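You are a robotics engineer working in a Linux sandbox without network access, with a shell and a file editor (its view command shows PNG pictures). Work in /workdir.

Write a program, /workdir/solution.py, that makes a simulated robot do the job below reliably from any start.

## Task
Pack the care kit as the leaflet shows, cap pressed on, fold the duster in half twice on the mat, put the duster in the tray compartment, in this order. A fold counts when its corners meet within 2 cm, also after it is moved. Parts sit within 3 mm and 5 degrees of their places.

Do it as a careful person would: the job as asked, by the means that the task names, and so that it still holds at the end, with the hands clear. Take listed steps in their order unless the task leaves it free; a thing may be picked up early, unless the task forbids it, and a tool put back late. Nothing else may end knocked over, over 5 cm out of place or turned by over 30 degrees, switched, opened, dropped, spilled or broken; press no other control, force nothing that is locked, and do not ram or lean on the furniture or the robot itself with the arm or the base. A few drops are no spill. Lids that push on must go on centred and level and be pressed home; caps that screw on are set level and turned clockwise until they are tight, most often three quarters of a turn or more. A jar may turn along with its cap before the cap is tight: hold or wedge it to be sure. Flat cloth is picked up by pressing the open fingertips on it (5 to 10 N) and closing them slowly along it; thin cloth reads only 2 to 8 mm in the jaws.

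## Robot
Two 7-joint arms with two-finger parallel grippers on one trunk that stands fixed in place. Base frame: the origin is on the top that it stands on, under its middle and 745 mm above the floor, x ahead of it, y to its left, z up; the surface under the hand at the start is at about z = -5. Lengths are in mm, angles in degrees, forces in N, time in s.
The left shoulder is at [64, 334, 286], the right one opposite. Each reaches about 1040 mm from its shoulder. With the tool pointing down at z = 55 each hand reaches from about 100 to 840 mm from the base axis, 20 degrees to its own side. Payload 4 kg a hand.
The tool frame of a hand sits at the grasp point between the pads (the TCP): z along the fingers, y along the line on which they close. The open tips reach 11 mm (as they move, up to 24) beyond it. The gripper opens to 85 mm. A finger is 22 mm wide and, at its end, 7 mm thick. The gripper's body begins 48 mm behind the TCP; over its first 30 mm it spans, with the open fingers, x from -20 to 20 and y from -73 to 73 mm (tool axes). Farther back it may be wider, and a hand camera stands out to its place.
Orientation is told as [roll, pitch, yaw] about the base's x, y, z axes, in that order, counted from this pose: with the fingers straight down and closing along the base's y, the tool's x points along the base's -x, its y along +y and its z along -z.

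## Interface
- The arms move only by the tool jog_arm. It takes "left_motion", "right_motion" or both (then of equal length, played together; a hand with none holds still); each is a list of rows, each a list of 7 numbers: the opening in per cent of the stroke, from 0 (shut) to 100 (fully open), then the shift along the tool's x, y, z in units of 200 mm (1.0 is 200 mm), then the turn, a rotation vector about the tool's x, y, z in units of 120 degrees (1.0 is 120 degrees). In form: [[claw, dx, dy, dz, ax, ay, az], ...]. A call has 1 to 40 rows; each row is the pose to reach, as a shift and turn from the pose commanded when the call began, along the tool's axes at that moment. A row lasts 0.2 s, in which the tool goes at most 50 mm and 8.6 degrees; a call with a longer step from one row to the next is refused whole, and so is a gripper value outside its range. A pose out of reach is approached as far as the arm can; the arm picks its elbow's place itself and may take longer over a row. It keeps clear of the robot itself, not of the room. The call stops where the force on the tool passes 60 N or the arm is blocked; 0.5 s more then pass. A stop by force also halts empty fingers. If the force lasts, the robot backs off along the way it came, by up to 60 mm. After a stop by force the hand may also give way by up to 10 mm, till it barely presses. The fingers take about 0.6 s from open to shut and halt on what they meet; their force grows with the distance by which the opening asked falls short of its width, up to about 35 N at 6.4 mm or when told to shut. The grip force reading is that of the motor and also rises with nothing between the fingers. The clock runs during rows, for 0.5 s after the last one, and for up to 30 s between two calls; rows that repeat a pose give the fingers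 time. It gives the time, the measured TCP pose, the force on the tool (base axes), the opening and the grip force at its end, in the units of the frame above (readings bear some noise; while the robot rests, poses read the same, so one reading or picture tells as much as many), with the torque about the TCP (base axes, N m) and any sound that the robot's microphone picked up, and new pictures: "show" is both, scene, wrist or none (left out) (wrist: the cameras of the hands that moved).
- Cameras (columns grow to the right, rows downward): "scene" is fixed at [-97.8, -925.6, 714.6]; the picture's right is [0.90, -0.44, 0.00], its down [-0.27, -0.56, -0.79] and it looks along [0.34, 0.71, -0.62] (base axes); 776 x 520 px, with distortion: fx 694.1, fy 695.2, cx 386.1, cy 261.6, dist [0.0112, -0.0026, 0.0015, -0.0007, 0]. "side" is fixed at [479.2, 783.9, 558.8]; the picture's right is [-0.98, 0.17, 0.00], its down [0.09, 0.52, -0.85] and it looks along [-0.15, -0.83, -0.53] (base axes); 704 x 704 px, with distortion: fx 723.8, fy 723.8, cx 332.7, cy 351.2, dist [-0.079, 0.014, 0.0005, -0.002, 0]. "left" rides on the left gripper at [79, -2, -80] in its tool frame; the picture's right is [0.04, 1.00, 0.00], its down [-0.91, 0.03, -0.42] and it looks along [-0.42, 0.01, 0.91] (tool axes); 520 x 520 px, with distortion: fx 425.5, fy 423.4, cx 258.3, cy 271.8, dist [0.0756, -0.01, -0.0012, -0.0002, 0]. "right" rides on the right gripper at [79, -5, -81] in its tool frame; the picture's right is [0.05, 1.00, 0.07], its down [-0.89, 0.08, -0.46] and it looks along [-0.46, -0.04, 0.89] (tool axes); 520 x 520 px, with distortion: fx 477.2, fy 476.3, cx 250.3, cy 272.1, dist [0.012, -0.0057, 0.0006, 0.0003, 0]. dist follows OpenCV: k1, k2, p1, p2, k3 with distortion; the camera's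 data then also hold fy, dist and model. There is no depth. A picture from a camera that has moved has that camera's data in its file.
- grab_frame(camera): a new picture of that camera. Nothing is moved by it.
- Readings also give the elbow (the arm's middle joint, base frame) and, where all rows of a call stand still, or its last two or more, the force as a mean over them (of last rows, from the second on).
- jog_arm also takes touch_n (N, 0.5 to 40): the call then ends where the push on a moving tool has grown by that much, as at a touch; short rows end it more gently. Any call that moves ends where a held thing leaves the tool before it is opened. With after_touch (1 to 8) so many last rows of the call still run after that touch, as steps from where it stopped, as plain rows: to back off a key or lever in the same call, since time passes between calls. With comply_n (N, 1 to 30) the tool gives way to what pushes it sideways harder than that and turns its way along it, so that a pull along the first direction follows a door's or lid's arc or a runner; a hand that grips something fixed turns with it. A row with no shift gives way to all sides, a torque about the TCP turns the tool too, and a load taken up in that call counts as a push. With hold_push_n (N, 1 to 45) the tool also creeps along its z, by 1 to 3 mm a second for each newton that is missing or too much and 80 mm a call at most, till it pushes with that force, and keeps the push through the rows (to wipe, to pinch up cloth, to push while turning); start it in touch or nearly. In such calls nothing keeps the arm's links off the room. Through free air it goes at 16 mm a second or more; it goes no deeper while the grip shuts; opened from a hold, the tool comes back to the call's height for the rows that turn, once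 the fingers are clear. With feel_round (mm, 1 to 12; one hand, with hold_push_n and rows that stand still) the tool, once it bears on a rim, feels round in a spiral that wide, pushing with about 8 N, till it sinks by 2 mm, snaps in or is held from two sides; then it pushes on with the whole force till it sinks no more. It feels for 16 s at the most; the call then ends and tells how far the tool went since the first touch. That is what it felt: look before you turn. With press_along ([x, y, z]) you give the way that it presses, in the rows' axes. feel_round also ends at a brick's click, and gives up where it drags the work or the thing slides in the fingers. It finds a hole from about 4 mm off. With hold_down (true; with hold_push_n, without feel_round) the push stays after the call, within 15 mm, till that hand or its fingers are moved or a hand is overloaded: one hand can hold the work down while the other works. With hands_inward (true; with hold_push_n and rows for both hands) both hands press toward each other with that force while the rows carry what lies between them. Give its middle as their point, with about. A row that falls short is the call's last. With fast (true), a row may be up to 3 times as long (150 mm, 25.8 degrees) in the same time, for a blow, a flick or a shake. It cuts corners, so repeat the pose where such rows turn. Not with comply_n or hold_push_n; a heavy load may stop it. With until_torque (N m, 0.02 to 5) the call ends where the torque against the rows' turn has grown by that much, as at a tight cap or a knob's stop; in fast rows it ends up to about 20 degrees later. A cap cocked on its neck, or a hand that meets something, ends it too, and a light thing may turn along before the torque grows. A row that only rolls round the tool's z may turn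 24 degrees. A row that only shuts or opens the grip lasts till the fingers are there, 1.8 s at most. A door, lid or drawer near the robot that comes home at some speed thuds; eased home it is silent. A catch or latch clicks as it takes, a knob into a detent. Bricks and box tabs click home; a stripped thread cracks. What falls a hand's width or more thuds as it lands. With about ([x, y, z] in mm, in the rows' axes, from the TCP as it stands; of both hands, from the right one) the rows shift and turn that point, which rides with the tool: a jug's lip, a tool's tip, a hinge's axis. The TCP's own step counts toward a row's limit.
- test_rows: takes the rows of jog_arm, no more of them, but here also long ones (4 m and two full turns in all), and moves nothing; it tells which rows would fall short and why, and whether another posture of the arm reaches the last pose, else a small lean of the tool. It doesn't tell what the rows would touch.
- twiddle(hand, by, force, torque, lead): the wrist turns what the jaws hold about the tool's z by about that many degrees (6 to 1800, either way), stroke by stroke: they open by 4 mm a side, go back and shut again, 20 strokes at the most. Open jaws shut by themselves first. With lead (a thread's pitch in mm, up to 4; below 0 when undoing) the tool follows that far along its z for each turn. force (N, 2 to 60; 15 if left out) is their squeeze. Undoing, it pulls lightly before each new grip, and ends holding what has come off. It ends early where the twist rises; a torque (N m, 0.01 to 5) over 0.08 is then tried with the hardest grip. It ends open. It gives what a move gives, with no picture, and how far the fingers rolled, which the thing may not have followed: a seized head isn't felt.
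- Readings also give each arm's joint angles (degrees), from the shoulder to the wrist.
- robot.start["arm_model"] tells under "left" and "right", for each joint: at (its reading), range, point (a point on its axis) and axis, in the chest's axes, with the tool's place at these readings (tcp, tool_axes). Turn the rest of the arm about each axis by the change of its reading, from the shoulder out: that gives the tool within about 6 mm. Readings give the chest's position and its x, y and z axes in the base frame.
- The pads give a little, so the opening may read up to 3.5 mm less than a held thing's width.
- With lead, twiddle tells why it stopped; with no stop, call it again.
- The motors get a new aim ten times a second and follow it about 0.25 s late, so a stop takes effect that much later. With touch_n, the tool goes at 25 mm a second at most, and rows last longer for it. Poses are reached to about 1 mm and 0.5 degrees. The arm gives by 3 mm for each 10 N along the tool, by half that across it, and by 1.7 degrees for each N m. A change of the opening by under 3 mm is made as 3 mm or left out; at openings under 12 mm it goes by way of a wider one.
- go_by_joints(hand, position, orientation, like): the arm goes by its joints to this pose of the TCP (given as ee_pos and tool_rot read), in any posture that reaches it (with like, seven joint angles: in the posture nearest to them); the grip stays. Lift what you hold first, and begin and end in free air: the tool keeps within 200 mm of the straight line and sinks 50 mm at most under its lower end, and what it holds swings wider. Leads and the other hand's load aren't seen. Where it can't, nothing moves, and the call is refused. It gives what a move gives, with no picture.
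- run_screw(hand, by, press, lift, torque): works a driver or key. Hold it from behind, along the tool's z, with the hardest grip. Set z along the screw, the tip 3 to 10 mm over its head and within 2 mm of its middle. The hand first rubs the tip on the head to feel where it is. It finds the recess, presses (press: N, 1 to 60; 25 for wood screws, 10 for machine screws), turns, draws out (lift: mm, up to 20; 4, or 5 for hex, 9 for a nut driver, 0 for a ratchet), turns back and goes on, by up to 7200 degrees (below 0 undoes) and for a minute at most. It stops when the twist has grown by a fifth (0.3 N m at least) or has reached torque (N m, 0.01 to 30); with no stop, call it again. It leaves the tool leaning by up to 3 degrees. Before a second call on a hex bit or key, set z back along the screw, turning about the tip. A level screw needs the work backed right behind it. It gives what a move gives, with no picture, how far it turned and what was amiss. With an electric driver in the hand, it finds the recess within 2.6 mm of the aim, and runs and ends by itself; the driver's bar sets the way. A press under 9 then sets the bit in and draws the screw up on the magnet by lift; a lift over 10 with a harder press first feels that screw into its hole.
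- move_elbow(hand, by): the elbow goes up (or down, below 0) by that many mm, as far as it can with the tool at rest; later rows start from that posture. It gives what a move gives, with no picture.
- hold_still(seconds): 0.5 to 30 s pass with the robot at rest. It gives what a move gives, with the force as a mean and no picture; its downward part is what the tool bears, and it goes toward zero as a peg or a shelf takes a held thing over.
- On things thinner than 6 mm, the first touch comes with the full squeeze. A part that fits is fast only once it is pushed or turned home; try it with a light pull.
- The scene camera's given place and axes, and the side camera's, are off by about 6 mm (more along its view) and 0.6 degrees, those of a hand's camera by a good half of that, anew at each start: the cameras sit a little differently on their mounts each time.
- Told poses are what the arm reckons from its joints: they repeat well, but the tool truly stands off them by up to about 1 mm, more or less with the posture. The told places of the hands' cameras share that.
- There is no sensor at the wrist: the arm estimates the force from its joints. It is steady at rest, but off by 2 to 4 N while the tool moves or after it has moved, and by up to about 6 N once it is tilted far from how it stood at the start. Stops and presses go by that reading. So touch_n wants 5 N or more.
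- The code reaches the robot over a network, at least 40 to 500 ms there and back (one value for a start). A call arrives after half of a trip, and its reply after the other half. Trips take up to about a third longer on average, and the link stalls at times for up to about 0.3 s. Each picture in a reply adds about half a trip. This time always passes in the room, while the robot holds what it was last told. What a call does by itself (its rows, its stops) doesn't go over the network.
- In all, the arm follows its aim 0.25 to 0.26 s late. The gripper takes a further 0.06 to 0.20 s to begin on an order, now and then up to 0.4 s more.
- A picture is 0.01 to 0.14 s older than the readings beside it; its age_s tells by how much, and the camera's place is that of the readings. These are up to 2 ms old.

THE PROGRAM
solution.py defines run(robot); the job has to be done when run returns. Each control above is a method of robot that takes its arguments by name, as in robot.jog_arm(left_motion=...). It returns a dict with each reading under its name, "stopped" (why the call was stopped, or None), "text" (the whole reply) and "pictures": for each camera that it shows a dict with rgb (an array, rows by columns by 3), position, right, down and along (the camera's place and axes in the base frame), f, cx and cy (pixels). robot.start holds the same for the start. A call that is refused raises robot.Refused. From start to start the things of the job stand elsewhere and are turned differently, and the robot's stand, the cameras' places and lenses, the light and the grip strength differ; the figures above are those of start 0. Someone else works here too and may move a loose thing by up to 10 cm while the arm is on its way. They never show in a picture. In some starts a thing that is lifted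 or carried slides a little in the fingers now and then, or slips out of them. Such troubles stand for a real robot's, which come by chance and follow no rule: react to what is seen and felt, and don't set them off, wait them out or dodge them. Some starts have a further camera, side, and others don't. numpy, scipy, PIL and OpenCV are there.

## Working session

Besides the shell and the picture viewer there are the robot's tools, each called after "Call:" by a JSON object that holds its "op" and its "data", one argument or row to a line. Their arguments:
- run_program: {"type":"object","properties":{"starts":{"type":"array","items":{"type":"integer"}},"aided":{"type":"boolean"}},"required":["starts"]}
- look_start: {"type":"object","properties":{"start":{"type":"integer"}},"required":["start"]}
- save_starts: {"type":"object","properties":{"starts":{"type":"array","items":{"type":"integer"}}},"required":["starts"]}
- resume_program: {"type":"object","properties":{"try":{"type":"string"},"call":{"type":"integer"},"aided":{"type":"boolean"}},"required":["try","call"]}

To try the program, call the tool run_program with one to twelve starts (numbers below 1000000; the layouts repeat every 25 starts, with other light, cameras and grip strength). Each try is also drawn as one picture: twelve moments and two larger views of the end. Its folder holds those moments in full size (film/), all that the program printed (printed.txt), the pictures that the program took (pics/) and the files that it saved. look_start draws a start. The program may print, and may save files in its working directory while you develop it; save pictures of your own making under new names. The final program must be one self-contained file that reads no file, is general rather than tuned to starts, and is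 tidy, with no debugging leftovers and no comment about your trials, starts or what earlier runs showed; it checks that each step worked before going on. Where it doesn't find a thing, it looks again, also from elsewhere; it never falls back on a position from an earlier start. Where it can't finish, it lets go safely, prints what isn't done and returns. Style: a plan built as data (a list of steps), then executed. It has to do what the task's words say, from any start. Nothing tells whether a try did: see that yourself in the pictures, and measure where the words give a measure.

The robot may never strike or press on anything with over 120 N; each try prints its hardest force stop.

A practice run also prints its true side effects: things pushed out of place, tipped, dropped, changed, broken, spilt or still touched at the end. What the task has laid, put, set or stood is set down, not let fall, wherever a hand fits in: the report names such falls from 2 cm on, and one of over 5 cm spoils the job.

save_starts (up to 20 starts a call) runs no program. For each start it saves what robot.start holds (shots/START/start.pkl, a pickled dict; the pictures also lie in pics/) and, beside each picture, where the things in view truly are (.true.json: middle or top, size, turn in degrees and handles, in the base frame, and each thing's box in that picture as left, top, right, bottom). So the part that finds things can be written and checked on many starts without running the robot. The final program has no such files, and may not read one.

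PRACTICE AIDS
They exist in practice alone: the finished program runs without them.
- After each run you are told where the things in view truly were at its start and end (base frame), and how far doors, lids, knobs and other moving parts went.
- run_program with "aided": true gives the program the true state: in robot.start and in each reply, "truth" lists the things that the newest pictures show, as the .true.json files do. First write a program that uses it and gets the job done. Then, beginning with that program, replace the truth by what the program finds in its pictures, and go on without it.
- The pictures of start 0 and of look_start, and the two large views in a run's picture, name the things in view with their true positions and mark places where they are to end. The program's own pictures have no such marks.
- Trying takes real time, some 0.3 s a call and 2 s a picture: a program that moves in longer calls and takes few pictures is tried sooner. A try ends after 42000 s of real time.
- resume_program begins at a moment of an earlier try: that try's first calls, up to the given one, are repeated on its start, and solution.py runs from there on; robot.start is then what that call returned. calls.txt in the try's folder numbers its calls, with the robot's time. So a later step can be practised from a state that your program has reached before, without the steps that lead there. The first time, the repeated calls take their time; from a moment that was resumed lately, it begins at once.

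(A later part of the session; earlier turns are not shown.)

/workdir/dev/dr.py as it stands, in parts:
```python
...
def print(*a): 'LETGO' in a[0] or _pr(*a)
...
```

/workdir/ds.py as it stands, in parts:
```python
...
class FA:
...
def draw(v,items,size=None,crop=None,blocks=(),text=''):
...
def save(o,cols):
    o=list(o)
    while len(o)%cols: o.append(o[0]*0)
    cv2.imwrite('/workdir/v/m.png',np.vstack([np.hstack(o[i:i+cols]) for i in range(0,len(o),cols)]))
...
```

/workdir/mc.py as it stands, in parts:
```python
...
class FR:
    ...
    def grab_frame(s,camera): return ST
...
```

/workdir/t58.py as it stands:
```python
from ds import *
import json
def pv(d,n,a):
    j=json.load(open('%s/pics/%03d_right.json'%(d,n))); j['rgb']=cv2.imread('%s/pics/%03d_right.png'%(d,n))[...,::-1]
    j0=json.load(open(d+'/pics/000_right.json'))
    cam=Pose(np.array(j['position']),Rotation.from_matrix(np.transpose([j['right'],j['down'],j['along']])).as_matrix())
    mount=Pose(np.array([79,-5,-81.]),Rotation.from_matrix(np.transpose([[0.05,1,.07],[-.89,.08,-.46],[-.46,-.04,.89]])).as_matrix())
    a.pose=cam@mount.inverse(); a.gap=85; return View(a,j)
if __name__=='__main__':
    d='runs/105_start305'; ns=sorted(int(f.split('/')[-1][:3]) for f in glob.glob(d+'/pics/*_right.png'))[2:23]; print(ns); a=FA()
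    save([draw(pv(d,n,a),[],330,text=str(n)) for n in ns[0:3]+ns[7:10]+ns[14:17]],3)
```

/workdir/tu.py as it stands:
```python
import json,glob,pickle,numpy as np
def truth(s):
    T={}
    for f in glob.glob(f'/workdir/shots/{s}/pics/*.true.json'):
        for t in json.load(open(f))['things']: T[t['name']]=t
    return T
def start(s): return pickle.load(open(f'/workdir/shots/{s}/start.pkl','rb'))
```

Call:
{"op": "run_program", "data": {
  "starts": [400,402,404,406,407,409,411,412,414,415,417,419]
}}

```text
start 400: the program ran to its end; ended at 1000 s after 492 calls; force stops 0; side effects: none; picture: runs/106_start400/film.png
truly, at the start (base frame, mm): small wax tin middle [188.0, -312.0, 9.0], turned 12.0 degrees; cork block middle [263.0, -353.0, 12.0], turned -151.0 degrees; oil bottle middle [489.0, -401.0, 37.0], turned 14.0 degrees; wax brush middle [296.0, -426.0, 44.0], turned -85.0 degrees; beech wax stick middle [396.0, -418.0, 29.0], turned -85.0 degrees; walnut wax stick middle [446.0, -413.0, 29.0], turned -85.0 degrees; white wax stick middle [346.0, -422.0, 29.0], turned -85.0 degrees; bottle cap middle [341.0, -558.0, 4.0], turned 50.0 degrees; duster middle [384.0, 146.0, 0.0], its own corners [[222.0, 251.0, -1.0], [274.0, -15.0, -1.0], [547.0, 39.0, -1.0], [495.0, 305.0, -1.0]], 99% lying open; mat top [373.0, 133.0, -2.0], turned -85.0 degrees; tray compartment top [469.0, -162.0, 1.0], turned -82.0 degrees; leaflet middle [680.0, -34.0, 128.0], turned -85.0 degrees; wooden tray middle [400.0, -171.0, 10.0], turned -82.0 degrees
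truly, at the end (base frame, mm): small wax tin middle [326.0, -120.0, 25.0], turned 40.0 degrees; cork block middle [345.0, -182.0, 24.0], turned -82.0 degrees; oil bottle middle [351.0, -245.0, 43.0], turned 82.0 degrees; wax brush middle [262.0, -121.0, 46.0], turned -12.0 degrees; beech wax stick middle [269.0, -167.0, 31.0], turned -22.0 degrees; walnut wax stick middle [275.0, -213.0, 31.0], turned -52.0 degrees; white wax stick middle [282.0, -258.0, 31.0], turned -52.0 degrees; bottle cap middle [350.0, -246.0, 83.0], turned 111.0 degrees; duster middle [468.0, -154.0, 4.0], its own corners [[396.0, -93.0, 2.0], [397.0, -93.0, 3.0], [396.0, -94.0, 4.0], [396.0, -106.0, 2.0]], 26% lying open; mat top [373.0, 133.0, -2.0], turned -85.0 degrees; tray compartment top [470.0, -161.0, 1.0], turned -82.0 degrees

start 402: the program ran to its end; ended at 899 s after 514 calls; force stops 0; side effects: none; picture: runs/106_start402/film.png
truly, at the start (base frame, mm): small wax tin middle [345.0, -414.0, 9.0], turned 54.0 degrees; cork block middle [473.0, -327.0, 12.0], turned -104.0 degrees; oil bottle middle [171.0, -362.0, 37.0], turned 139.0 degrees; wax brush middle [299.0, -345.0, 44.0], turned -90.0 degrees; beech wax stick middle [349.0, -345.0, 29.0], turned -90.0 degrees; walnut wax stick middle [249.0, -345.0, 29.0], turned -90.0 degrees; white wax stick middle [399.0, -345.0, 29.0], turned -90.0 degrees; bottle cap middle [255.0, -433.0, 4.0], turned -122.0 degrees; duster middle [385.0, 226.0, 0.0], its own corners [[237.0, 350.0, -1.0], [257.0, 80.0, -1.0], [534.0, 101.0, -1.0], [513.0, 371.0, -1.0]], 99% lying open; mat top [374.0, 205.0, -2.0], turned -90.0 degrees; tray compartment top [446.0, -110.0, 1.0], turned -92.0 degrees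; wooden tray middle [376.0, -107.0, 10.0], turned -92.0 degrees; leaflet middle [660.0, 20.0, 128.0], turned -91.0 degrees
truly, at the end (base frame, mm): small wax tin middle [313.0, -44.0, 25.0], turned 160.0 degrees; cork block middle [320.0, -107.0, 24.0], turned -93.0 degrees; oil bottle middle [314.0, -170.0, 43.0], turned -153.0 degrees; wax brush middle [249.0, -32.0, 46.0], turned -33.0 degrees; beech wax stick middle [247.0, -78.0, 31.0], turned -32.0 degrees; walnut wax stick middle [245.0, -123.0, 31.0], turned -33.0 degrees; white wax stick middle [244.0, -170.0, 31.0], turned -52.0 degrees; bottle cap middle [314.0, -170.0, 83.0], turned -72.0 degrees; duster middle [446.0, -106.0, 4.0], its own corners [[389.0, -33.0, 3.0], [391.0, -31.0, 3.0], [389.0, -33.0, 4.0], [388.0, -39.0, 2.0]], 27% lying open; mat top [374.0, 205.0, -2.0], turned -90.0 degrees; tray compartment top [446.0, -109.0, 1.0], turned -92.0 degrees

start 404: the program ran to its end; ended at 912 s after 513 calls; force stops 0; side effects: none; picture: runs/106_start404/film.png
truly, at the start (base frame, mm): small wax tin middle [421.0, -529.0, 5.0], turned 125.0 degrees; cork block middle [170.0, -346.0, 8.0], turned 2.0 degrees; oil bottle middle [520.0, -362.0, 33.0], turned 131.0 degrees; wax brush middle [351.0, -398.0, 40.0], turned -86.0 degrees; beech wax stick middle [401.0, -395.0, 25.0], turned -86.0 degrees; walnut wax stick middle [301.0, -402.0, 25.0], turned -86.0 degrees; white wax stick middle [251.0, -405.0, 25.0], turned -86.0 degrees; bottle cap middle [361.0, -294.0, -1.0], turned -158.0 degrees; duster middle [326.0, 177.0, -5.0], its own corners [[166.0, 286.0, -6.0], [212.0, 20.0, -6.0], [486.0, 67.0, -6.0], [439.0, 334.0, -6.0]], 99% lying open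; mat top [338.0, 152.0, -6.0], turned -86.0 degrees; tray compartment top [425.0, -162.0, -3.0], turned -86.0 degrees; leaflet middle [636.0, -44.0, 123.0], turned -88.0 degrees; wooden tray middle [355.0, -167.0, 6.0], turned -86.0 degrees
truly, at the end (base frame, mm): small wax tin middle [285.0, -111.0, 21.0], turned -164.0 degrees; cork block middle [299.0, -175.0, 20.0], turned 94.0 degrees; oil bottle middle [300.0, -237.0, 39.0], turned -174.0 degrees; wax brush middle [221.0, -107.0, 42.0], turned -16.0 degrees; beech wax stick middle [224.0, -153.0, 27.0], turned -35.0 degrees; walnut wax stick middle [227.0, -200.0, 27.0], turned -26.0 degrees; white wax stick middle [229.0, -245.0, 27.0], turned -37.0 degrees; bottle cap middle [300.0, -237.0, 77.0], turned 136.0 degrees; duster middle [424.0, -155.0, 0.0], its own corners [[357.0, -89.0, -2.0], [356.0, -89.0, -1.0], [355.0, -91.0, 0.0], [359.0, -100.0, -3.0]], 26% lying open; mat top [338.0, 152.0, -6.0], turned -86.0 degrees; tray compartment top [425.0, -162.0, -3.0], turned -86.0 degrees

start 406: the program ran to its end; ended at 928 s after 479 calls; force stops 0; side effects: none; picture: runs/106_start406/film.png
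truly, at the start (base frame, mm): small wax tin middle [122.0, -623.0, 7.0], turned -41.0 degrees; cork block middle [447.0, -633.0, 10.0], turned -60.0 degrees; oil bottle middle [256.0, -679.0, 35.0], turned -60.0 degrees; wax brush middle [382.0, -582.0, 42.0], turned -92.0 degrees; beech wax stick middle [232.0, -578.0, 27.0], turned -92.0 degrees; walnut wax stick middle [332.0, -581.0, 27.0], turned -92.0 degrees; white wax stick middle [282.0, -579.0, 27.0], turned -92.0 degrees; bottle cap middle [562.0, -585.0, 2.0], turned 167.0 degrees; duster middle [356.0, -42.0, -2.0], its own corners [[204.0, 78.0, -3.0], [231.0, -191.0, -3.0], [507.0, -164.0, -3.0], [481.0, 106.0, -3.0]], 99% lying open; mat top [375.0, -32.0, -4.0], turned -92.0 degrees; tray compartment top [432.0, -382.0, -1.0], turned -93.0 degrees; leaflet middle [662.0, -246.0, 126.0], turned -92.0 degrees; wooden tray middle [362.0, -378.0, 8.0], turned -93.0 degrees
truly, at the end (base frame, mm): small wax tin middle [300.0, -314.0, 23.0], turned 43.0 degrees; cork block middle [306.0, -378.0, 22.0], turned -93.0 degrees; oil bottle middle [299.0, -440.0, 41.0], turned -63.0 degrees; wax brush middle [236.0, -302.0, 44.0], turned -52.0 degrees; beech wax stick middle [234.0, -348.0, 29.0], turned -41.0 degrees; walnut wax stick middle [231.0, -395.0, 29.0], turned 28.0 degrees; white wax stick middle [229.0, -440.0, 29.0], turned -91.0 degrees; bottle cap middle [299.0, -440.0, 80.0], turned 173.0 degrees; duster middle [430.0, -378.0, 2.0], its own corners [[370.0, -306.0, 1.0], [372.0, -305.0, 1.0], [370.0, -306.0, 2.0], [369.0, -314.0, 0.0]], 27% lying open; mat top [375.0, -32.0, -4.0], turned -92.0 degrees; tray compartment top [432.0, -382.0, -1.0], turned -93.0 degrees

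start 407: the program ran to its end; ended at 1040 s after 575 calls; force stops 0; side effects: none; picture: runs/106_start407/film.png
truly, at the start (base frame, mm): small wax tin middle [237.0, -485.0, 5.0], turned 178.0 degrees; cork block middle [140.0, -407.0, 8.0], turned 171.0 degrees; oil bottle middle [282.0, -328.0, 33.0], turned 82.0 degrees; wax brush middle [314.0, -399.0, 40.0], turned -84.0 degrees; beech wax stick middle [264.0, -404.0, 25.0], turned -84.0 degrees; walnut wax stick middle [414.0, -389.0, 25.0], turned -84.0 degrees; white wax stick middle [364.0, -394.0, 25.0], turned -84.0 degrees; bottle cap middle [396.0, -294.0, 0.0], turned 71.0 degrees; duster middle [328.0, 136.0, -5.0], its own corners [[173.0, 252.0, -5.0], [208.0, -17.0, -5.0], [483.0, 19.0, -5.0], [449.0, 288.0, -5.0]], 100% lying open; mat top [332.0, 156.0, -6.0], turned -84.0 degrees; tray compartment top [429.0, -149.0, -3.0], turned -85.0 degrees; wooden tray middle [359.0, -155.0, 6.0], turned -85.0 degrees; leaflet middle [645.0, -18.0, 124.0], turned -84.0 degrees
truly, at the end (base frame, mm): small wax tin middle [289.0, -100.0, 21.0], turned -97.0 degrees; cork block middle [304.0, -162.0, 20.0], turned -85.0 degrees; oil bottle middle [306.0, -226.0, 39.0], turned 156.0 degrees; wax brush middle [225.0, -97.0, 42.0], turned -25.0 degrees; beech wax stick middle [228.0, -143.0, 27.0], turned -25.0 degrees; walnut wax stick middle [232.0, -188.0, 27.0], turned -25.0 degrees; white wax stick middle [236.0, -234.0, 27.0], turned -46.0 degrees; bottle cap middle [306.0, -226.0, 78.0], turned 38.0 degrees; duster middle [429.0, -144.0, 0.0], its own corners [[362.0, -80.0, -2.0], [363.0, -78.0, -1.0], [362.0, -79.0, 0.0], [361.0, -89.0, -2.0]], 26% lying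 open; mat top [332.0, 156.0, -6.0], turned -84.0 degrees; tray compartment top [429.0, -149.0, -3.0], turned -85.0 degrees
pack the wax tin: the right arm was stopped: stopped in row 4 (right hand): the held thing left the tool; the commanded pose is now the measured one

start 409: the program ran to its end; ended at 1068 s after 531 calls; force stops 0; side effects: none; picture: runs/106_start409/film.png
truly, at the start (base frame, mm): small wax tin middle [484.0, -245.0, 5.0], turned 139.0 degrees; cork block middle [506.0, -357.0, 8.0], turned 81.0 degrees; oil bottle middle [183.0, -347.0, 33.0], turned -44.0 degrees; wax brush middle [437.0, -322.0, 40.0], turned -83.0 degrees; beech wax stick middle [337.0, -334.0, 25.0], turned -83.0 degrees; walnut wax stick middle [288.0, -340.0, 25.0], turned -83.0 degrees; white wax stick middle [387.0, -328.0, 25.0], turned -83.0 degrees; bottle cap middle [122.0, -196.0, 0.0], turned -53.0 degrees; duster middle [348.0, 238.0, -5.0], its own corners [[173.0, 320.0, -5.0], [261.0, 65.0, -5.0], [524.0, 155.0, -5.0], [435.0, 411.0, -5.0]], 99% lying open; mat top [347.0, 221.0, -6.0], turned -83.0 degrees; tray compartment top [458.0, -97.0, -3.0], turned -78.0 degrees; leaflet middle [663.0, 52.0, 124.0], turned -83.0 degrees; wooden tray middle [389.0, -112.0, 6.0], turned -78.0 degrees
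truly, at the end (base frame, mm): small wax tin middle [313.0, -66.0, 21.0], turned 110.0 degrees; cork block middle [335.0, -125.0, 20.0], turned 102.0 degrees; oil bottle middle [345.0, -188.0, 39.0], turned 28.0 degrees; wax brush middle [248.0, -70.0, 42.0], turned -28.0 degrees; beech wax stick middle [258.0, -115.0, 27.0], turned -28.0 degrees; walnut wax stick middle [268.0, -160.0, 27.0], turned -28.0 degrees; white wax stick middle [277.0, -205.0, 27.0], turned -48.0 degrees; bottle cap middle [345.0, -188.0, 78.0], turned -108.0 degrees; duster middle [455.0, -89.0, 0.0], its own corners [[379.0, -34.0, -2.0], [379.0, -34.0, -1.0], [379.0, -35.0, 0.0], [380.0, -45.0, -2.0]], 26% lying open; mat top [347.0, 221.0, -6.0], turned -83.0 degrees; tray compartment top [458.0, -97.0, -3.0], turned -78.0 degrees
pack the cork block: the fingers did not shut on the cork block

start 411: the program ran to its end; ended at 1027 s after 550 calls; force stops 0; side effects: none; picture: runs/106_start411/film.png
truly, at the start (base frame, mm): small wax tin middle [157.0, -412.0, 13.0], turned -25.0 degrees; cork block middle [260.0, -516.0, 16.0], turned -180.0 degrees; oil bottle middle [401.0, -535.0, 41.0], turned -59.0 degrees; wax brush middle [425.0, -431.0, 48.0], turned -86.0 degrees; beech wax stick middle [375.0, -435.0, 33.0], turned -86.0 degrees; walnut wax stick middle [275.0, -442.0, 33.0], turned -86.0 degrees; white wax stick middle [325.0, -439.0, 33.0], turned -86.0 degrees; bottle cap middle [596.0, -407.0, 7.0], turned 150.0 degrees; duster middle [351.0, 134.0, 3.0], its own corners [[195.0, 248.0, 2.0], [233.0, -20.0, 2.0], [508.0, 19.0, 2.0], [470.0, 287.0, 2.0]], 99% lying open; mat top [358.0, 116.0, 2.0], turned -86.0 degrees; tray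 compartment top [445.0, -186.0, 5.0], turned -86.0 degrees; wooden tray middle [375.0, -191.0, 14.0], turned -86.0 degrees; leaflet middle [666.0, -66.0, 131.0], turned -86.0 degrees
truly, at the end (base frame, mm): small wax tin middle [305.0, -135.0, 29.0], turned 44.0 degrees; cork block middle [320.0, -197.0, 28.0], turned -86.0 degrees; oil bottle middle [320.0, -260.0, 47.0], turned 26.0 degrees; wax brush middle [240.0, -130.0, 50.0], turned -15.0 degrees; beech wax stick middle [244.0, -176.0, 35.0], turned -34.0 degrees; walnut wax stick middle [247.0, -222.0, 35.0], turned -15.0 degrees; white wax stick middle [250.0, -269.0, 35.0], turned -45.0 degrees; bottle cap middle [320.0, -260.0, 85.0], turned 176.0 degrees; duster middle [444.0, -177.0, 8.0], its own corners [[380.0, -109.0, 5.0], [380.0, -109.0, 6.0], [379.0, -110.0, 8.0], [379.0, -119.0, 5.0]], 26% lying open; mat top [358.0, 116.0, 2.0], turned -86.0 degrees; tray compartment top [445.0, -186.0, 5.0], turned -86.0 degrees
pack the beech wax stick: the right arm was stopped: stopped in row 11 (right hand): the held thing left the tool; the commanded pose is now the measured one

start 412: the program ran to its end; ended at 955 s after 524 calls; force stops 0; side effects: none; picture: runs/106_start412/film.png
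truly, at the start (base frame, mm): small wax tin middle [677.0, -493.0, 12.0], turned -166.0 degrees; cork block middle [427.0, -532.0, 15.0], turned -44.0 degrees; oil bottle middle [730.0, -245.0, 40.0], turned -137.0 degrees; wax brush middle [602.0, -433.0, 47.0], turned -43.0 degrees; beech wax stick middle [670.0, -360.0, 32.0], turned -43.0 degrees; walnut wax stick middle [636.0, -397.0, 32.0], turned -43.0 degrees; white wax stick middle [568.0, -470.0, 32.0], turned -43.0 degrees; bottle cap middle [778.0, -207.0, 7.0], turned -150.0 degrees; duster middle [266.0, -37.0, 2.0], its own corners [[75.0, -70.0, 2.0], [293.0, -229.0, 2.0], [458.0, -6.0, 2.0], [239.0, 155.0, 2.0]], 99% lying open; mat top [248.0, -6.0, 1.0], turned -43.0 degrees; tray compartment top [532.0, -178.0, 4.0], turned -41.0 degrees; leaflet middle [598.0, 72.0, 131.0], turned -43.0 degrees; wooden tray middle [485.0, -230.0, 13.0], turned -41.0 degrees
truly, at the end (base frame, mm): small wax tin middle [397.0, -239.0, 28.0], turned -138.0 degrees; cork block middle [451.0, -274.0, 27.0], turned -41.0 degrees; oil bottle middle [496.0, -318.0, 46.0], turned -158.0 degrees; wax brush middle [348.0, -281.0, 49.0], turned -22.0 degrees; beech wax stick middle [381.0, -312.0, 34.0], turned -41.0 degrees; walnut wax stick middle [417.0, -342.0, 34.0], turned -52.0 degrees; white wax stick middle [451.0, -373.0, 34.0], turned -53.0 degrees; bottle cap middle [496.0, -318.0, 85.0], turned -163.0 degrees; duster middle [528.0, -172.0, 7.0], its own corners [[434.0, -174.0, 6.0], [433.0, -174.0, 7.0], [434.0, -176.0, 7.0], [443.0, -178.0, 5.0]], 27% lying open; mat top [248.0, -6.0, 1.0], turned -43.0 degrees; tray compartment top [532.0, -178.0, 4.0], turned -42.0 degrees

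start 414: the program ran to its end; ended at 1155 s after 546 calls; force stops 0; side effects: none; picture: runs/106_start414/film.png
truly, at the start (base frame, mm): small wax tin middle [377.0, -545.0, 9.0], turned 91.0 degrees; cork block middle [79.0, -551.0, 12.0], turned 15.0 degrees; oil bottle middle [3.0, -605.0, 37.0], turned 145.0 degrees; wax brush middle [262.0, -620.0, 44.0], turned -94.0 degrees; beech wax stick middle [163.0, -614.0, 29.0], turned -94.0 degrees; walnut wax stick middle [212.0, -617.0, 29.0], turned -94.0 degrees; white wax stick middle [312.0, -623.0, 29.0], turned -94.0 degrees; bottle cap middle [387.0, -707.0, 3.0], turned 7.0 degrees; duster middle [315.0, -97.0, -1.0], its own corners [[176.0, 37.0, -2.0], [176.0, -233.0, -2.0], [454.0, -233.0, -2.0], [454.0, 39.0, -2.0]], 99% lying open; mat top [321.0, -73.0, -2.0], turned -94.0 degrees; tray compartment top [377.0, -400.0, 1.0], turned -96.0 degrees; leaflet middle [602.0, -296.0, 127.0], turned -94.0 degrees; wooden tray middle [307.0, -393.0, 10.0], turned -96.0 degrees
truly, at the end (base frame, mm): small wax tin middle [248.0, -327.0, 25.0], turned 165.0 degrees; cork block middle [251.0, -391.0, 24.0], turned 84.0 degrees; oil bottle middle [241.0, -453.0, 43.0], turned -171.0 degrees; wax brush middle [184.0, -312.0, 46.0], turned -44.0 degrees; beech wax stick middle [180.0, -358.0, 31.0], turned -36.0 degrees; walnut wax stick middle [176.0, -404.0, 31.0], turned 54.0 degrees; white wax stick middle [171.0, -449.0, 31.0], turned -76.0 degrees; bottle cap middle [241.0, -453.0, 81.0], turned 21.0 degrees; duster middle [376.0, -398.0, 4.0], its own corners [[320.0, -324.0, 2.0], [320.0, -323.0, 3.0], [319.0, -323.0, 4.0], [322.0, -330.0, 1.0]], 27% lying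 open; mat top [321.0, -73.0, -2.0], turned -94.0 degrees; tray compartment top [377.0, -400.0, 1.0], turned -96.0 degrees

start 415: the program ran to its end; ended at 859 s after 480 calls; force stops 0; side effects: none; picture: runs/106_start415/film.png
truly, at the start (base frame, mm): small wax tin middle [273.0, -333.0, 6.0], turned -3.0 degrees; cork block middle [442.0, -377.0, 9.0], turned 138.0 degrees; oil bottle middle [611.0, -395.0, 34.0], turned 23.0 degrees; wax brush middle [394.0, -405.0, 41.0], turned -87.0 degrees; beech wax stick middle [244.0, -413.0, 26.0], turned -87.0 degrees; walnut wax stick middle [344.0, -408.0, 26.0], turned -87.0 degrees; white wax stick middle [294.0, -411.0, 26.0], turned -87.0 degrees; bottle cap middle [86.0, -409.0, 0.0], turned -18.0 degrees; duster middle [336.0, 127.0, -4.0], its own corners [[183.0, 245.0, -5.0], [212.0, -23.0, -5.0], [488.0, 6.0, -5.0], [460.0, 276.0, -5.0]], 100% lying open; mat top [337.0, 143.0, -5.0], turned -87.0 degrees; tray compartment top [426.0, -170.0, -2.0], turned -87.0 degrees; wooden tray middle [356.0, -174.0, 7.0], turned -87.0 degrees; leaflet middle [641.0, -42.0, 124.0], turned -87.0 degrees
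truly, at the end (base frame, mm): small wax tin middle [288.0, -116.0, 22.0], turned 69.0 degrees; cork block middle [300.0, -180.0, 21.0], turned -87.0 degrees; oil bottle middle [300.0, -242.0, 40.0], turned 87.0 degrees; wax brush middle [223.0, -111.0, 43.0], turned -17.0 degrees; beech wax stick middle [225.0, -157.0, 28.0], turned -17.0 degrees; walnut wax stick middle [228.0, -203.0, 28.0], turned -28.0 degrees; white wax stick middle [230.0, -249.0, 28.0], turned -48.0 degrees; bottle cap middle [300.0, -242.0, 78.0], turned 96.0 degrees; duster middle [426.0, -166.0, 1.0], its own corners [[357.0, -104.0, -1.0], [358.0, -101.0, 0.0], [358.0, -101.0, 1.0], [357.0, -109.0, -2.0]], 25% lying open; mat top [337.0, 143.0, -5.0], turned -87.0 degrees; tray compartment top [426.0, -170.0, -2.0], turned -87.0 degrees

start 417: the program ran to its end; ended at 909 s after 299 calls; force stops 0; side effects: none; picture: runs/106_start417/film.png
truly, at the start (base frame, mm): small wax tin middle [362.0, -279.0, 13.0], turned -70.0 degrees; cork block middle [126.0, -159.0, 16.0], turned 98.0 degrees; oil bottle middle [475.0, -290.0, 41.0], turned -133.0 degrees; wax brush middle [374.0, -348.0, 48.0], turned -86.0 degrees; beech wax stick middle [274.0, -355.0, 33.0], turned -86.0 degrees; walnut wax stick middle [423.0, -345.0, 33.0], turned -86.0 degrees; white wax stick middle [324.0, -352.0, 33.0], turned -86.0 degrees; bottle cap middle [318.0, -412.0, 7.0], turned 109.0 degrees; duster middle [370.0, 222.0, 3.0], its own corners [[208.0, 327.0, 2.0], [260.0, 62.0, 2.0], [533.0, 115.0, 2.0], [480.0, 381.0, 2.0]], 99% lying open; mat top [361.0, 202.0, 2.0], turned -86.0 degrees; tray compartment top [451.0, -114.0, 5.0], turned -82.0 degrees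; leaflet middle [662.0, 32.0, 131.0], turned -87.0 degrees; wooden tray middle [381.0, -124.0, 14.0], turned -82.0 degrees
truly, at the end (base frame, mm): small wax tin middle [304.0, -309.0, 23.0], turned -97.0 degrees; cork block middle [126.0, -159.0, 16.0], turned 98.0 degrees; oil bottle middle [475.0, -290.0, 41.0], turned -133.0 degrees; wax brush middle [374.0, -348.0, 48.0], turned -86.0 degrees; beech wax stick middle [274.0, -355.0, 33.0], turned -86.0 degrees; walnut wax stick middle [423.0, -345.0, 33.0], turned -86.0 degrees; white wax stick middle [324.0, -352.0, 33.0], turned -86.0 degrees; bottle cap middle [318.0, -412.0, 7.0], turned 109.0 degrees; duster middle [370.0, 222.0, 3.0], its own corners [[208.0, 327.0, 2.0], [260.0, 62.0, 2.0], [533.0, 115.0, 2.0], [480.0, 381.0, 2.0]], 99% lying open; mat top [361.0, 202.0, 2.0], turned -86.0 degrees; tray compartment top [451.0, -114.0, 5.0], turned -82.0 degrees; wooden tray middle [381.0, -124.0, 14.0], turned -82.0 degrees; leaflet middle [662.0, 32.0, 131.0], turned -87.0 degrees
pack the wax tin: the right arm was stopped: stopped in row 6 (right hand): the held thing left the tool; the commanded pose is now the measured one
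pack the wax tin: the fingers did not shut on the wax tin
pack the wax tin: the fingers did not shut on the wax tin
pack the wax tin: the fingers did not shut on the wax tin
pack the wax tin: the fingers did not shut on the wax tin
pack the wax tin: the fingers did not shut on the wax tin
Not done: pack the wax tin; pack the cork block; pack the oil bottle; pack the bottle cap; pack the white wax stick; pack the walnut wax stick; pack the beech wax stick; pack the wax brush; fold the duster in half; check the first fold; fold the duster in half again; square up and check the second fold; put the duster in the compartment; check the duster in the compartment; take the hands clear

start 419: the program ran to its end; ended at 969 s after 559 calls; force stops 0; side effects: none; picture: runs/106_start419/film.png
truly, at the start (base frame, mm): small wax tin middle [415.0, -424.0, 5.0], turned 115.0 degrees; cork block middle [595.0, -327.0, 8.0], turned -140.0 degrees; oil bottle middle [173.0, -186.0, 33.0], turned -149.0 degrees; wax brush middle [275.0, -368.0, 40.0], turned -87.0 degrees; beech wax stick middle [425.0, -359.0, 25.0], turned -87.0 degrees; walnut wax stick middle [325.0, -365.0, 25.0], turned -87.0 degrees; white wax stick middle [375.0, -362.0, 25.0], turned -87.0 degrees; bottle cap middle [131.0, -292.0, 0.0], turned 50.0 degrees; duster middle [356.0, 206.0, -4.0], its own corners [[195.0, 313.0, -5.0], [244.0, 47.0, -5.0], [517.0, 96.0, -5.0], [469.0, 363.0, -5.0]], 99% lying open; mat top [366.0, 188.0, -6.0], turned -87.0 degrees; tray compartment top [460.0, -106.0, -3.0], turned -86.0 degrees; leaflet middle [669.0, -17.0, 124.0], turned -87.0 degrees; wooden tray middle [390.0, -112.0, 6.0], turned -86.0 degrees
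truly, at the end (base frame, mm): small wax tin middle [320.0, -57.0, 21.0], turned -143.0 degrees; cork block middle [334.0, -119.0, 20.0], turned -85.0 degrees; oil bottle middle [336.0, -182.0, 39.0], turned -144.0 degrees; wax brush middle [254.0, -52.0, 42.0], turned -26.0 degrees; beech wax stick middle [259.0, -99.0, 27.0], turned -35.0 degrees; walnut wax stick middle [262.0, -145.0, 27.0], turned -35.0 degrees; white wax stick middle [266.0, -190.0, 27.0], turned -45.0 degrees; bottle cap middle [336.0, -182.0, 78.0], turned 74.0 degrees; duster middle [466.0, -94.0, 3.0], its own corners [[406.0, -11.0, 34.0], [404.0, -58.0, 0.0], [403.0, -60.0, 1.0], [415.0, -13.0, 28.0]], 28% lying open; mat top [366.0, 188.0, -6.0], turned -87.0 degrees; tray compartment top [460.0, -106.0, -3.0], turned -86.0 degrees
put the duster in the compartment: the fingers do not hold the duster
put the duster in the compartment: the fingers do not hold the duster
check the duster in the compartment: the corners of the duster do not meet
```

```bash
cd /workdir; cat > t65.py <<'E'
from t58 import *
d='runs/106_start417'; ns=sorted(int(f.split('/')[-1][:3]) for f in glob.glob(d+'/pics/*_right.png')); print(ns[28:]); a=FA()
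c=np.array([304,-309,23.]); o=[draw(pv(d,n,a),[],250,(c,70),text=str(n)) for n in ns[35:38]+ns[-3:]]
d='runs/106_start419'; ns=sorted(int(f.split('/')[-1][:3]) for f in glob.glob(d+'/pics/*_right.png')); print(ns[-19:])
o+=[draw(pv(d,n,a),[],250,text=str(n)) for n in ns[-18:]]
save(o,6)
E
python3 t65.py
```

```text
[109, 112, 116, 119, 126, 132, 135, 139, 143, 146, 151, 171, 174, 177, 181, 184, 189, 204, 208, 211, 215, 218, 223, 228, 232, 235, 238, 242, 247, 261, 265, 268, 271, 275, 280, 294, 297, 301, 304, 307, 312, 323, 326, 330, 333, 336, 341]
[490, 495, 503, 511, 514, 519, 528, 539, 542, 547, 556, 567, 570, 575, 584, 597, 601, 607, 610]
```

View /workdir/v/m.png

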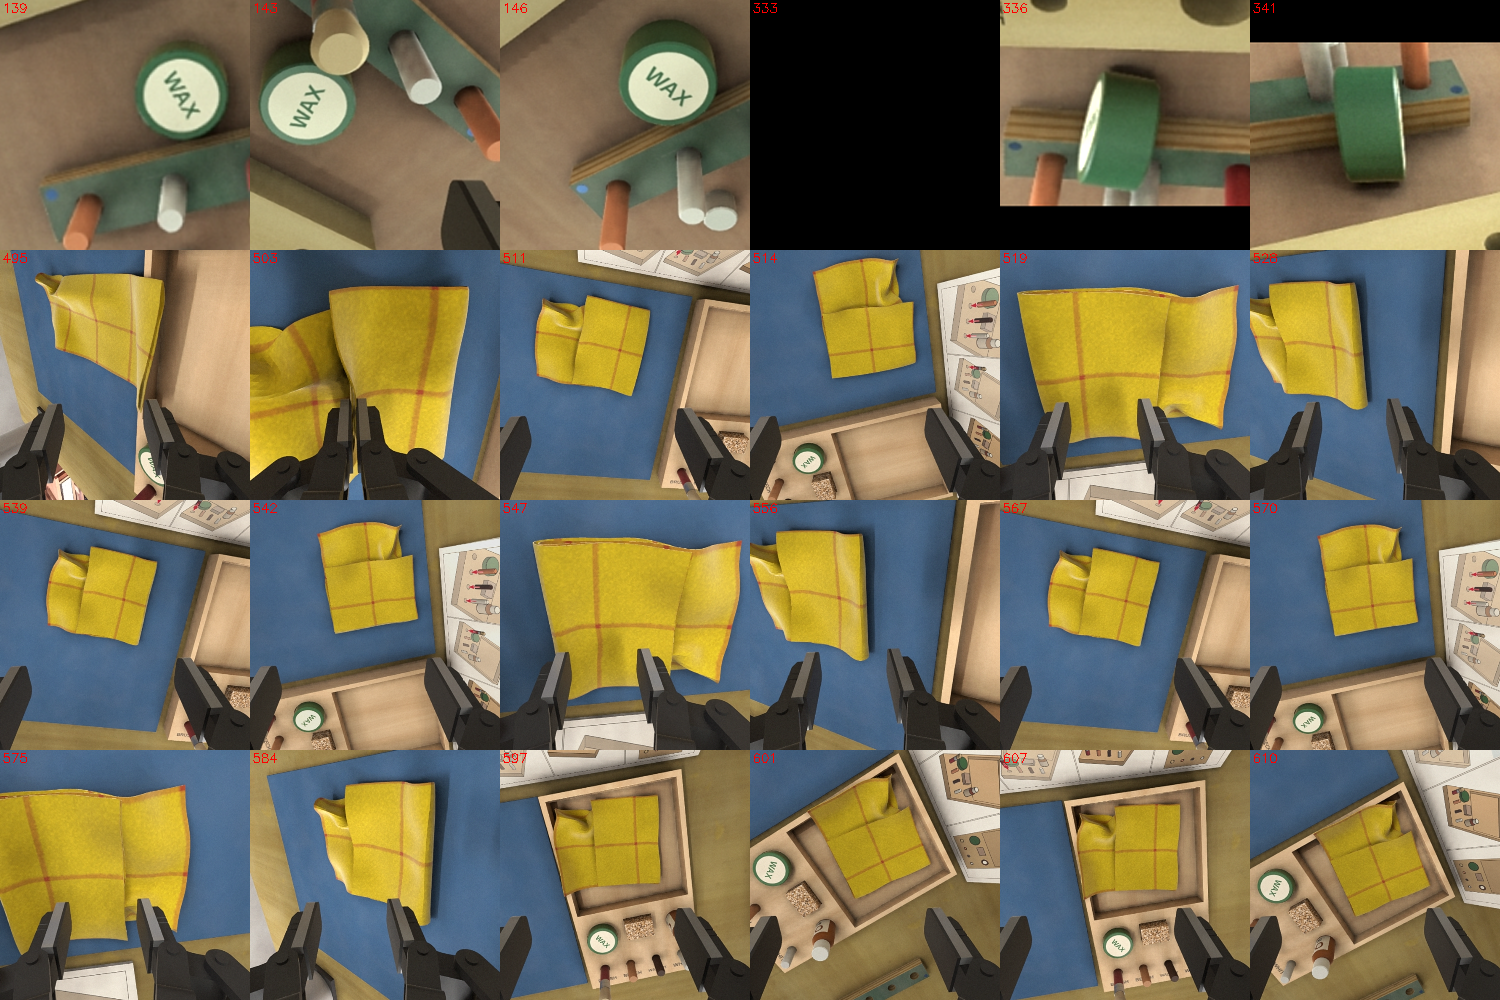

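```bash
cd /workdir && cat > t66.py <<'E'
from t58 import *
a=FA(); d='runs/106_start419'; ns=sorted(int(f.split('/')[-1][:3]) for f in glob.glob(d+'/pics/*_right.png')); print(ns[-24:-15])
o=[draw(pv(d,n,a),[],380,text=str(n)) for n in ns[-22:-16]]
save(o,3)
E
python3 t66.py; sed -n 392,440p runs/106_start419/calls.txt | tr '\n' ';'
```

```text
[451, 456, 459, 466, 487, 490, 495, 503, 511]
392 639.0 s jog_arm;393 639.9 s jog_arm;394 640.9 s jog_arm;395 641.9 s jog_arm;396 647.2 s jog_arm;397 648.7 s jog_arm;398 650.4 s jog_arm;399 652.0 s jog_arm;400 653.9 s go_by_joints;401 654.7 s jog_arm;402 654.8 s grab_frame;403 659.0 s go_by_joints;404 659.7 s jog_arm;405 659.8 s grab_frame;406 664.7 s go_by_joints;407 665.9 s jog_arm;408 670.1 s go_by_joints;409 670.9 s jog_arm;410 671.0 s grab_frame;411 675.4 s go_by_joints;412 676.1 s jog_arm;413 676.2 s grab_frame;414 678.5 s jog_arm;415 687.6 s go_by_joints;416 689.3 s jog_arm;417 694.6 s go_by_joints;418 695.5 s jog_arm;419 695.6 s grab_frame;420 696.8 s jog_arm;421 698.2 s jog_arm;422 700.9 s jog_arm;423 703.2 s jog_arm;424 704.6 s jog_arm;425 712.2 s jog_arm;426 715.8 s jog_arm;427 717.8 s jog_arm;428 724.0 s jog_arm;429 728.3 s jog_arm;430 730.3 s jog_arm;431 736.9 s jog_arm;432 738.3 s jog_arm;433 739.6 s jog_arm;434 741.0 s jog_arm;435 745.5 s go_by_joints;436 747.3 s jog_arm;437 751.9 s go_by_joints;438 752.7 s jog_arm;439 752.7 s grab_frame;440 757.6 s go_by_joints;
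```

View /workdir/v/m.png

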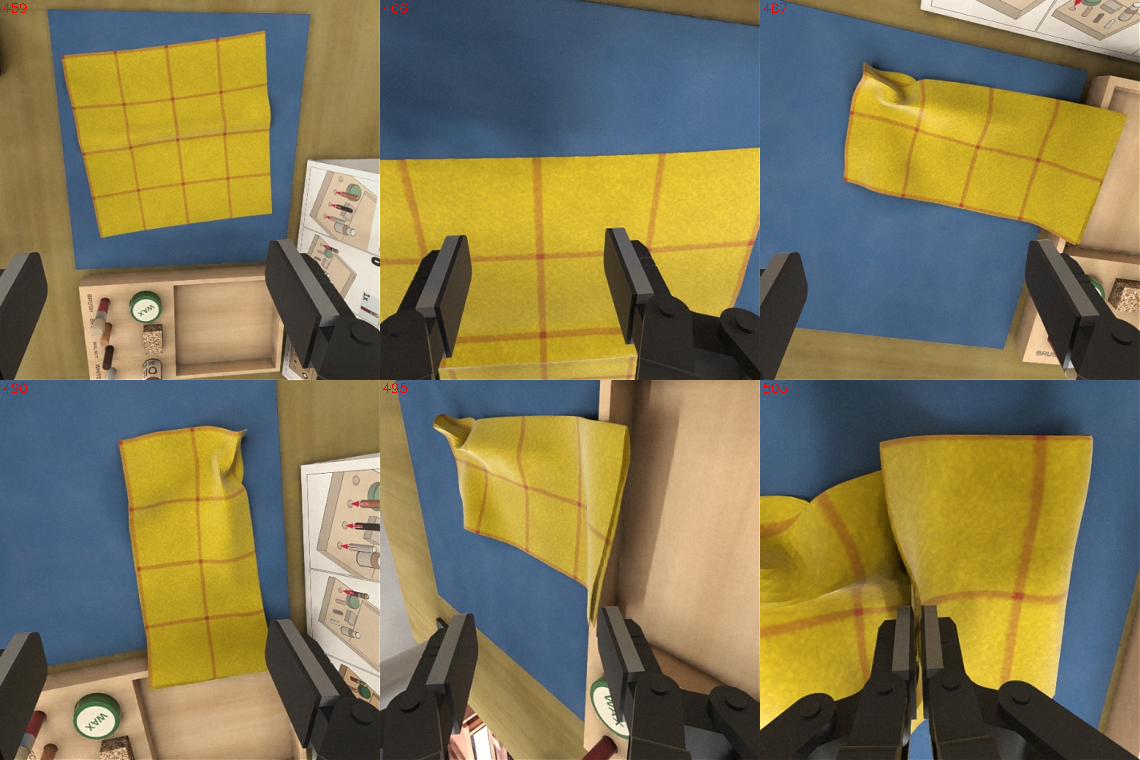

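```bash
cd /workdir && cat > solution.py <<'E'
def run(robot):
    print({k:v for k,v in robot.start.items() if k.endswith(('ee_pos','gap','finger_force'))})
    for c in ('left','scene','side'):
        try: robot.grab_frame(camera=c)
        except robot.Refused: pass
E
```

```text
(no output)
```

Call:
{"op": "resume_program", "data": {
  "try": "106_start419",
  "call": 426
}}

```text
start 419: the program ran to its end; ended at 716 s after 3 calls; force stops 0; side effects: ck duster is still touched; picture: runs/107_start419/film.png
truly, at the start (base frame, mm): small wax tin middle [415.0, -424.0, 5.0], turned 115.0 degrees; cork block middle [595.0, -327.0, 8.0], turned -140.0 degrees; oil bottle middle [173.0, -186.0, 33.0], turned -149.0 degrees; wax brush middle [275.0, -368.0, 40.0], turned -87.0 degrees; beech wax stick middle [425.0, -359.0, 25.0], turned -87.0 degrees; walnut wax stick middle [325.0, -365.0, 25.0], turned -87.0 degrees; white wax stick middle [375.0, -362.0, 25.0], turned -87.0 degrees; bottle cap middle [131.0, -292.0, 0.0], turned 50.0 degrees; duster middle [356.0, 206.0, -4.0], its own corners [[195.0, 313.0, -5.0], [244.0, 47.0, -5.0], [517.0, 96.0, -5.0], [469.0, 363.0, -5.0]], 99% lying open; mat top [366.0, 188.0, -6.0], turned -87.0 degrees; tray compartment top [460.0, -106.0, -3.0], turned -86.0 degrees; leaflet middle [669.0, -17.0, 124.0], turned -87.0 degrees; wooden tray middle [390.0, -112.0, 6.0], turned -86.0 degrees
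truly, at the end (base frame, mm): small wax tin middle [320.0, -57.0, 21.0], turned -143.0 degrees; cork block middle [334.0, -119.0, 20.0], turned -85.0 degrees; oil bottle middle [336.0, -182.0, 39.0], turned -144.0 degrees; wax brush middle [254.0, -52.0, 42.0], turned -26.0 degrees; beech wax stick middle [259.0, -99.0, 27.0], turned -35.0 degrees; walnut wax stick middle [262.0, -145.0, 27.0], turned -35.0 degrees; white wax stick middle [266.0, -190.0, 27.0], turned -45.0 degrees; bottle cap middle [336.0, -182.0, 78.0], turned 74.0 degrees; duster middle [363.0, 209.0, 110.0], its own corners [[323.0, 349.0, 62.0], [370.0, 76.0, 40.0], [376.0, 74.0, 40.0], [385.0, 338.0, 59.0]], 16% lying open; mat top [366.0, 188.0, -6.0], turned -87.0 degrees; tray compartment top [460.0, -106.0, -3.0], turned -86.0 degrees; wooden tray middle [390.0, -112.0, 6.0], turned -86.0 degrees; leaflet middle [669.0, -17.0, 124.0], turned -87.0 degrees
{'left_ee_pos': [338.1, 319.8, 187.7], 'left_finger_gap': 2.3, 'left_finger_force': 18.4, 'right_ee_pos': [379.2, 90.5, 186.8], 'right_finger_gap': 2.3, 'right_finger_force': 8.6}
```

Call:
{"op": "resume_program", "data": {
  "try": "106_start419",
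  "call": 431
}}

```text
start 419: the program ran to its end; ended at 737 s after 3 calls; force stops 0; side effects: ck duster is still touched; picture: runs/108_start419/film.png
truly, at the start (base frame, mm): small wax tin middle [415.0, -424.0, 5.0], turned 115.0 degrees; cork block middle [595.0, -327.0, 8.0], turned -140.0 degrees; oil bottle middle [173.0, -186.0, 33.0], turned -149.0 degrees; wax brush middle [275.0, -368.0, 40.0], turned -87.0 degrees; beech wax stick middle [425.0, -359.0, 25.0], turned -87.0 degrees; walnut wax stick middle [325.0, -365.0, 25.0], turned -87.0 degrees; white wax stick middle [375.0, -362.0, 25.0], turned -87.0 degrees; bottle cap middle [131.0, -292.0, 0.0], turned 50.0 degrees; duster middle [356.0, 206.0, -4.0], its own corners [[195.0, 313.0, -5.0], [244.0, 47.0, -5.0], [517.0, 96.0, -5.0], [469.0, 363.0, -5.0]], 99% lying open; mat top [366.0, 188.0, -6.0], turned -87.0 degrees; tray compartment top [460.0, -106.0, -3.0], turned -86.0 degrees; leaflet middle [669.0, -17.0, 124.0], turned -87.0 degrees; wooden tray middle [390.0, -112.0, 6.0], turned -86.0 degrees
truly, at the end (base frame, mm): small wax tin middle [320.0, -57.0, 21.0], turned -143.0 degrees; cork block middle [334.0, -119.0, 20.0], turned -85.0 degrees; oil bottle middle [336.0, -182.0, 39.0], turned -144.0 degrees; wax brush middle [254.0, -52.0, 42.0], turned -26.0 degrees; beech wax stick middle [259.0, -99.0, 27.0], turned -35.0 degrees; walnut wax stick middle [262.0, -145.0, 27.0], turned -35.0 degrees; white wax stick middle [266.0, -190.0, 27.0], turned -45.0 degrees; bottle cap middle [336.0, -182.0, 78.0], turned 74.0 degrees; duster middle [443.0, 97.0, 8.0], its own corners [[384.0, 227.0, -5.0], [380.0, -35.0, 27.0], [381.0,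 -38.0, 27.0], [411.0, 214.0, -5.0]], 43% lying open; mat top [366.0, 188.0, -6.0], turned -87.0 degrees; tray compartment top [460.0, -106.0, -3.0], turned -86.0 degrees; leaflet middle [669.0, -17.0, 124.0], turned -87.0 degrees; wooden tray middle [390.0, -112.0, 6.0], turned -86.0 degrees
{'left_ee_pos': [490.3, 216.6, 29.8], 'left_finger_gap': 2.3, 'left_finger_force': 18.9, 'right_ee_pos': [504.2, -15.5, 52.9], 'right_finger_gap': 2.3, 'right_finger_force': 8.1}
```

Call:
{"op": "resume_program", "data": {
  "try": "106_start419",
  "call": 432
}}

```text
start 419: the program ran to its end; ended at 739 s after 3 calls; force stops 0; side effects: none; picture: runs/109_start419/film.png
truly, at the start (base frame, mm): small wax tin middle [415.0, -424.0, 5.0], turned 115.0 degrees; cork block middle [595.0, -327.0, 8.0], turned -140.0 degrees; oil bottle middle [173.0, -186.0, 33.0], turned -149.0 degrees; wax brush middle [275.0, -368.0, 40.0], turned -87.0 degrees; beech wax stick middle [425.0, -359.0, 25.0], turned -87.0 degrees; walnut wax stick middle [325.0, -365.0, 25.0], turned -87.0 degrees; white wax stick middle [375.0, -362.0, 25.0], turned -87.0 degrees; bottle cap middle [131.0, -292.0, 0.0], turned 50.0 degrees; duster middle [356.0, 206.0, -4.0], its own corners [[195.0, 313.0, -5.0], [244.0, 47.0, -5.0], [517.0, 96.0, -5.0], [469.0, 363.0, -5.0]], 99% lying open; mat top [366.0, 188.0, -6.0], turned -87.0 degrees; tray compartment top [460.0, -106.0, -3.0], turned -86.0 degrees; leaflet middle [669.0, -17.0, 124.0], turned -87.0 degrees; wooden tray middle [390.0, -112.0, 6.0], turned -86.0 degrees
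truly, at the end (base frame, mm): small wax tin middle [320.0, -57.0, 21.0], turned -143.0 degrees; cork block middle [334.0, -119.0, 20.0], turned -85.0 degrees; oil bottle middle [336.0, -182.0, 39.0], turned -144.0 degrees; wax brush middle [254.0, -52.0, 42.0], turned -26.0 degrees; beech wax stick middle [259.0, -99.0, 27.0], turned -35.0 degrees; walnut wax stick middle [262.0, -145.0, 27.0], turned -35.0 degrees; white wax stick middle [266.0, -190.0, 27.0], turned -45.0 degrees; bottle cap middle [336.0, -182.0, 78.0], turned 74.0 degrees; duster middle [446.0, 98.0, 3.0], its own corners [[382.0, 226.0, -5.0], [382.0, -23.0, 34.0], [383.0, -27.0, 34.0], [411.0, 214.0, -5.0]], 46% lying open; mat top [366.0, 188.0, -6.0], turned -87.0 degrees; tray compartment top [460.0, -106.0, -3.0], turned -86.0 degrees; leaflet middle [669.0, -17.0, 124.0], turned -87.0 degrees; wooden tray middle [390.0, -112.0, 6.0], turned -86.0 degrees
{'left_ee_pos': [490.3, 217.0, 33.3], 'left_finger_gap': 45.2, 'left_finger_force': 0.1, 'right_ee_pos': [506.7, -15.4, 60.4], 'right_finger_gap': 44.7, 'right_finger_force': 0.1}
```

```bash
cd /workdir && cat src/[a-z]_*.py > solution.py; ls runs/107_start419/pics; python3 - <<'E'
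from ds import *
o=[]
for c in ('left','side','scene'):
    F=[sorted(glob.glob('runs/%d_start419/pics/*_%s.png'%(r,c))) for r in (107,108,109)]
    if F[0] and len(o)<6: o+=[cv2.resize(cv2.imread(f[-1]),(400,400)) for f in F]
save(o,3)
E
```

```text
475_left.json
475_left.png
476_scene.json
476_scene.png
477_side.json
477_side.png
```

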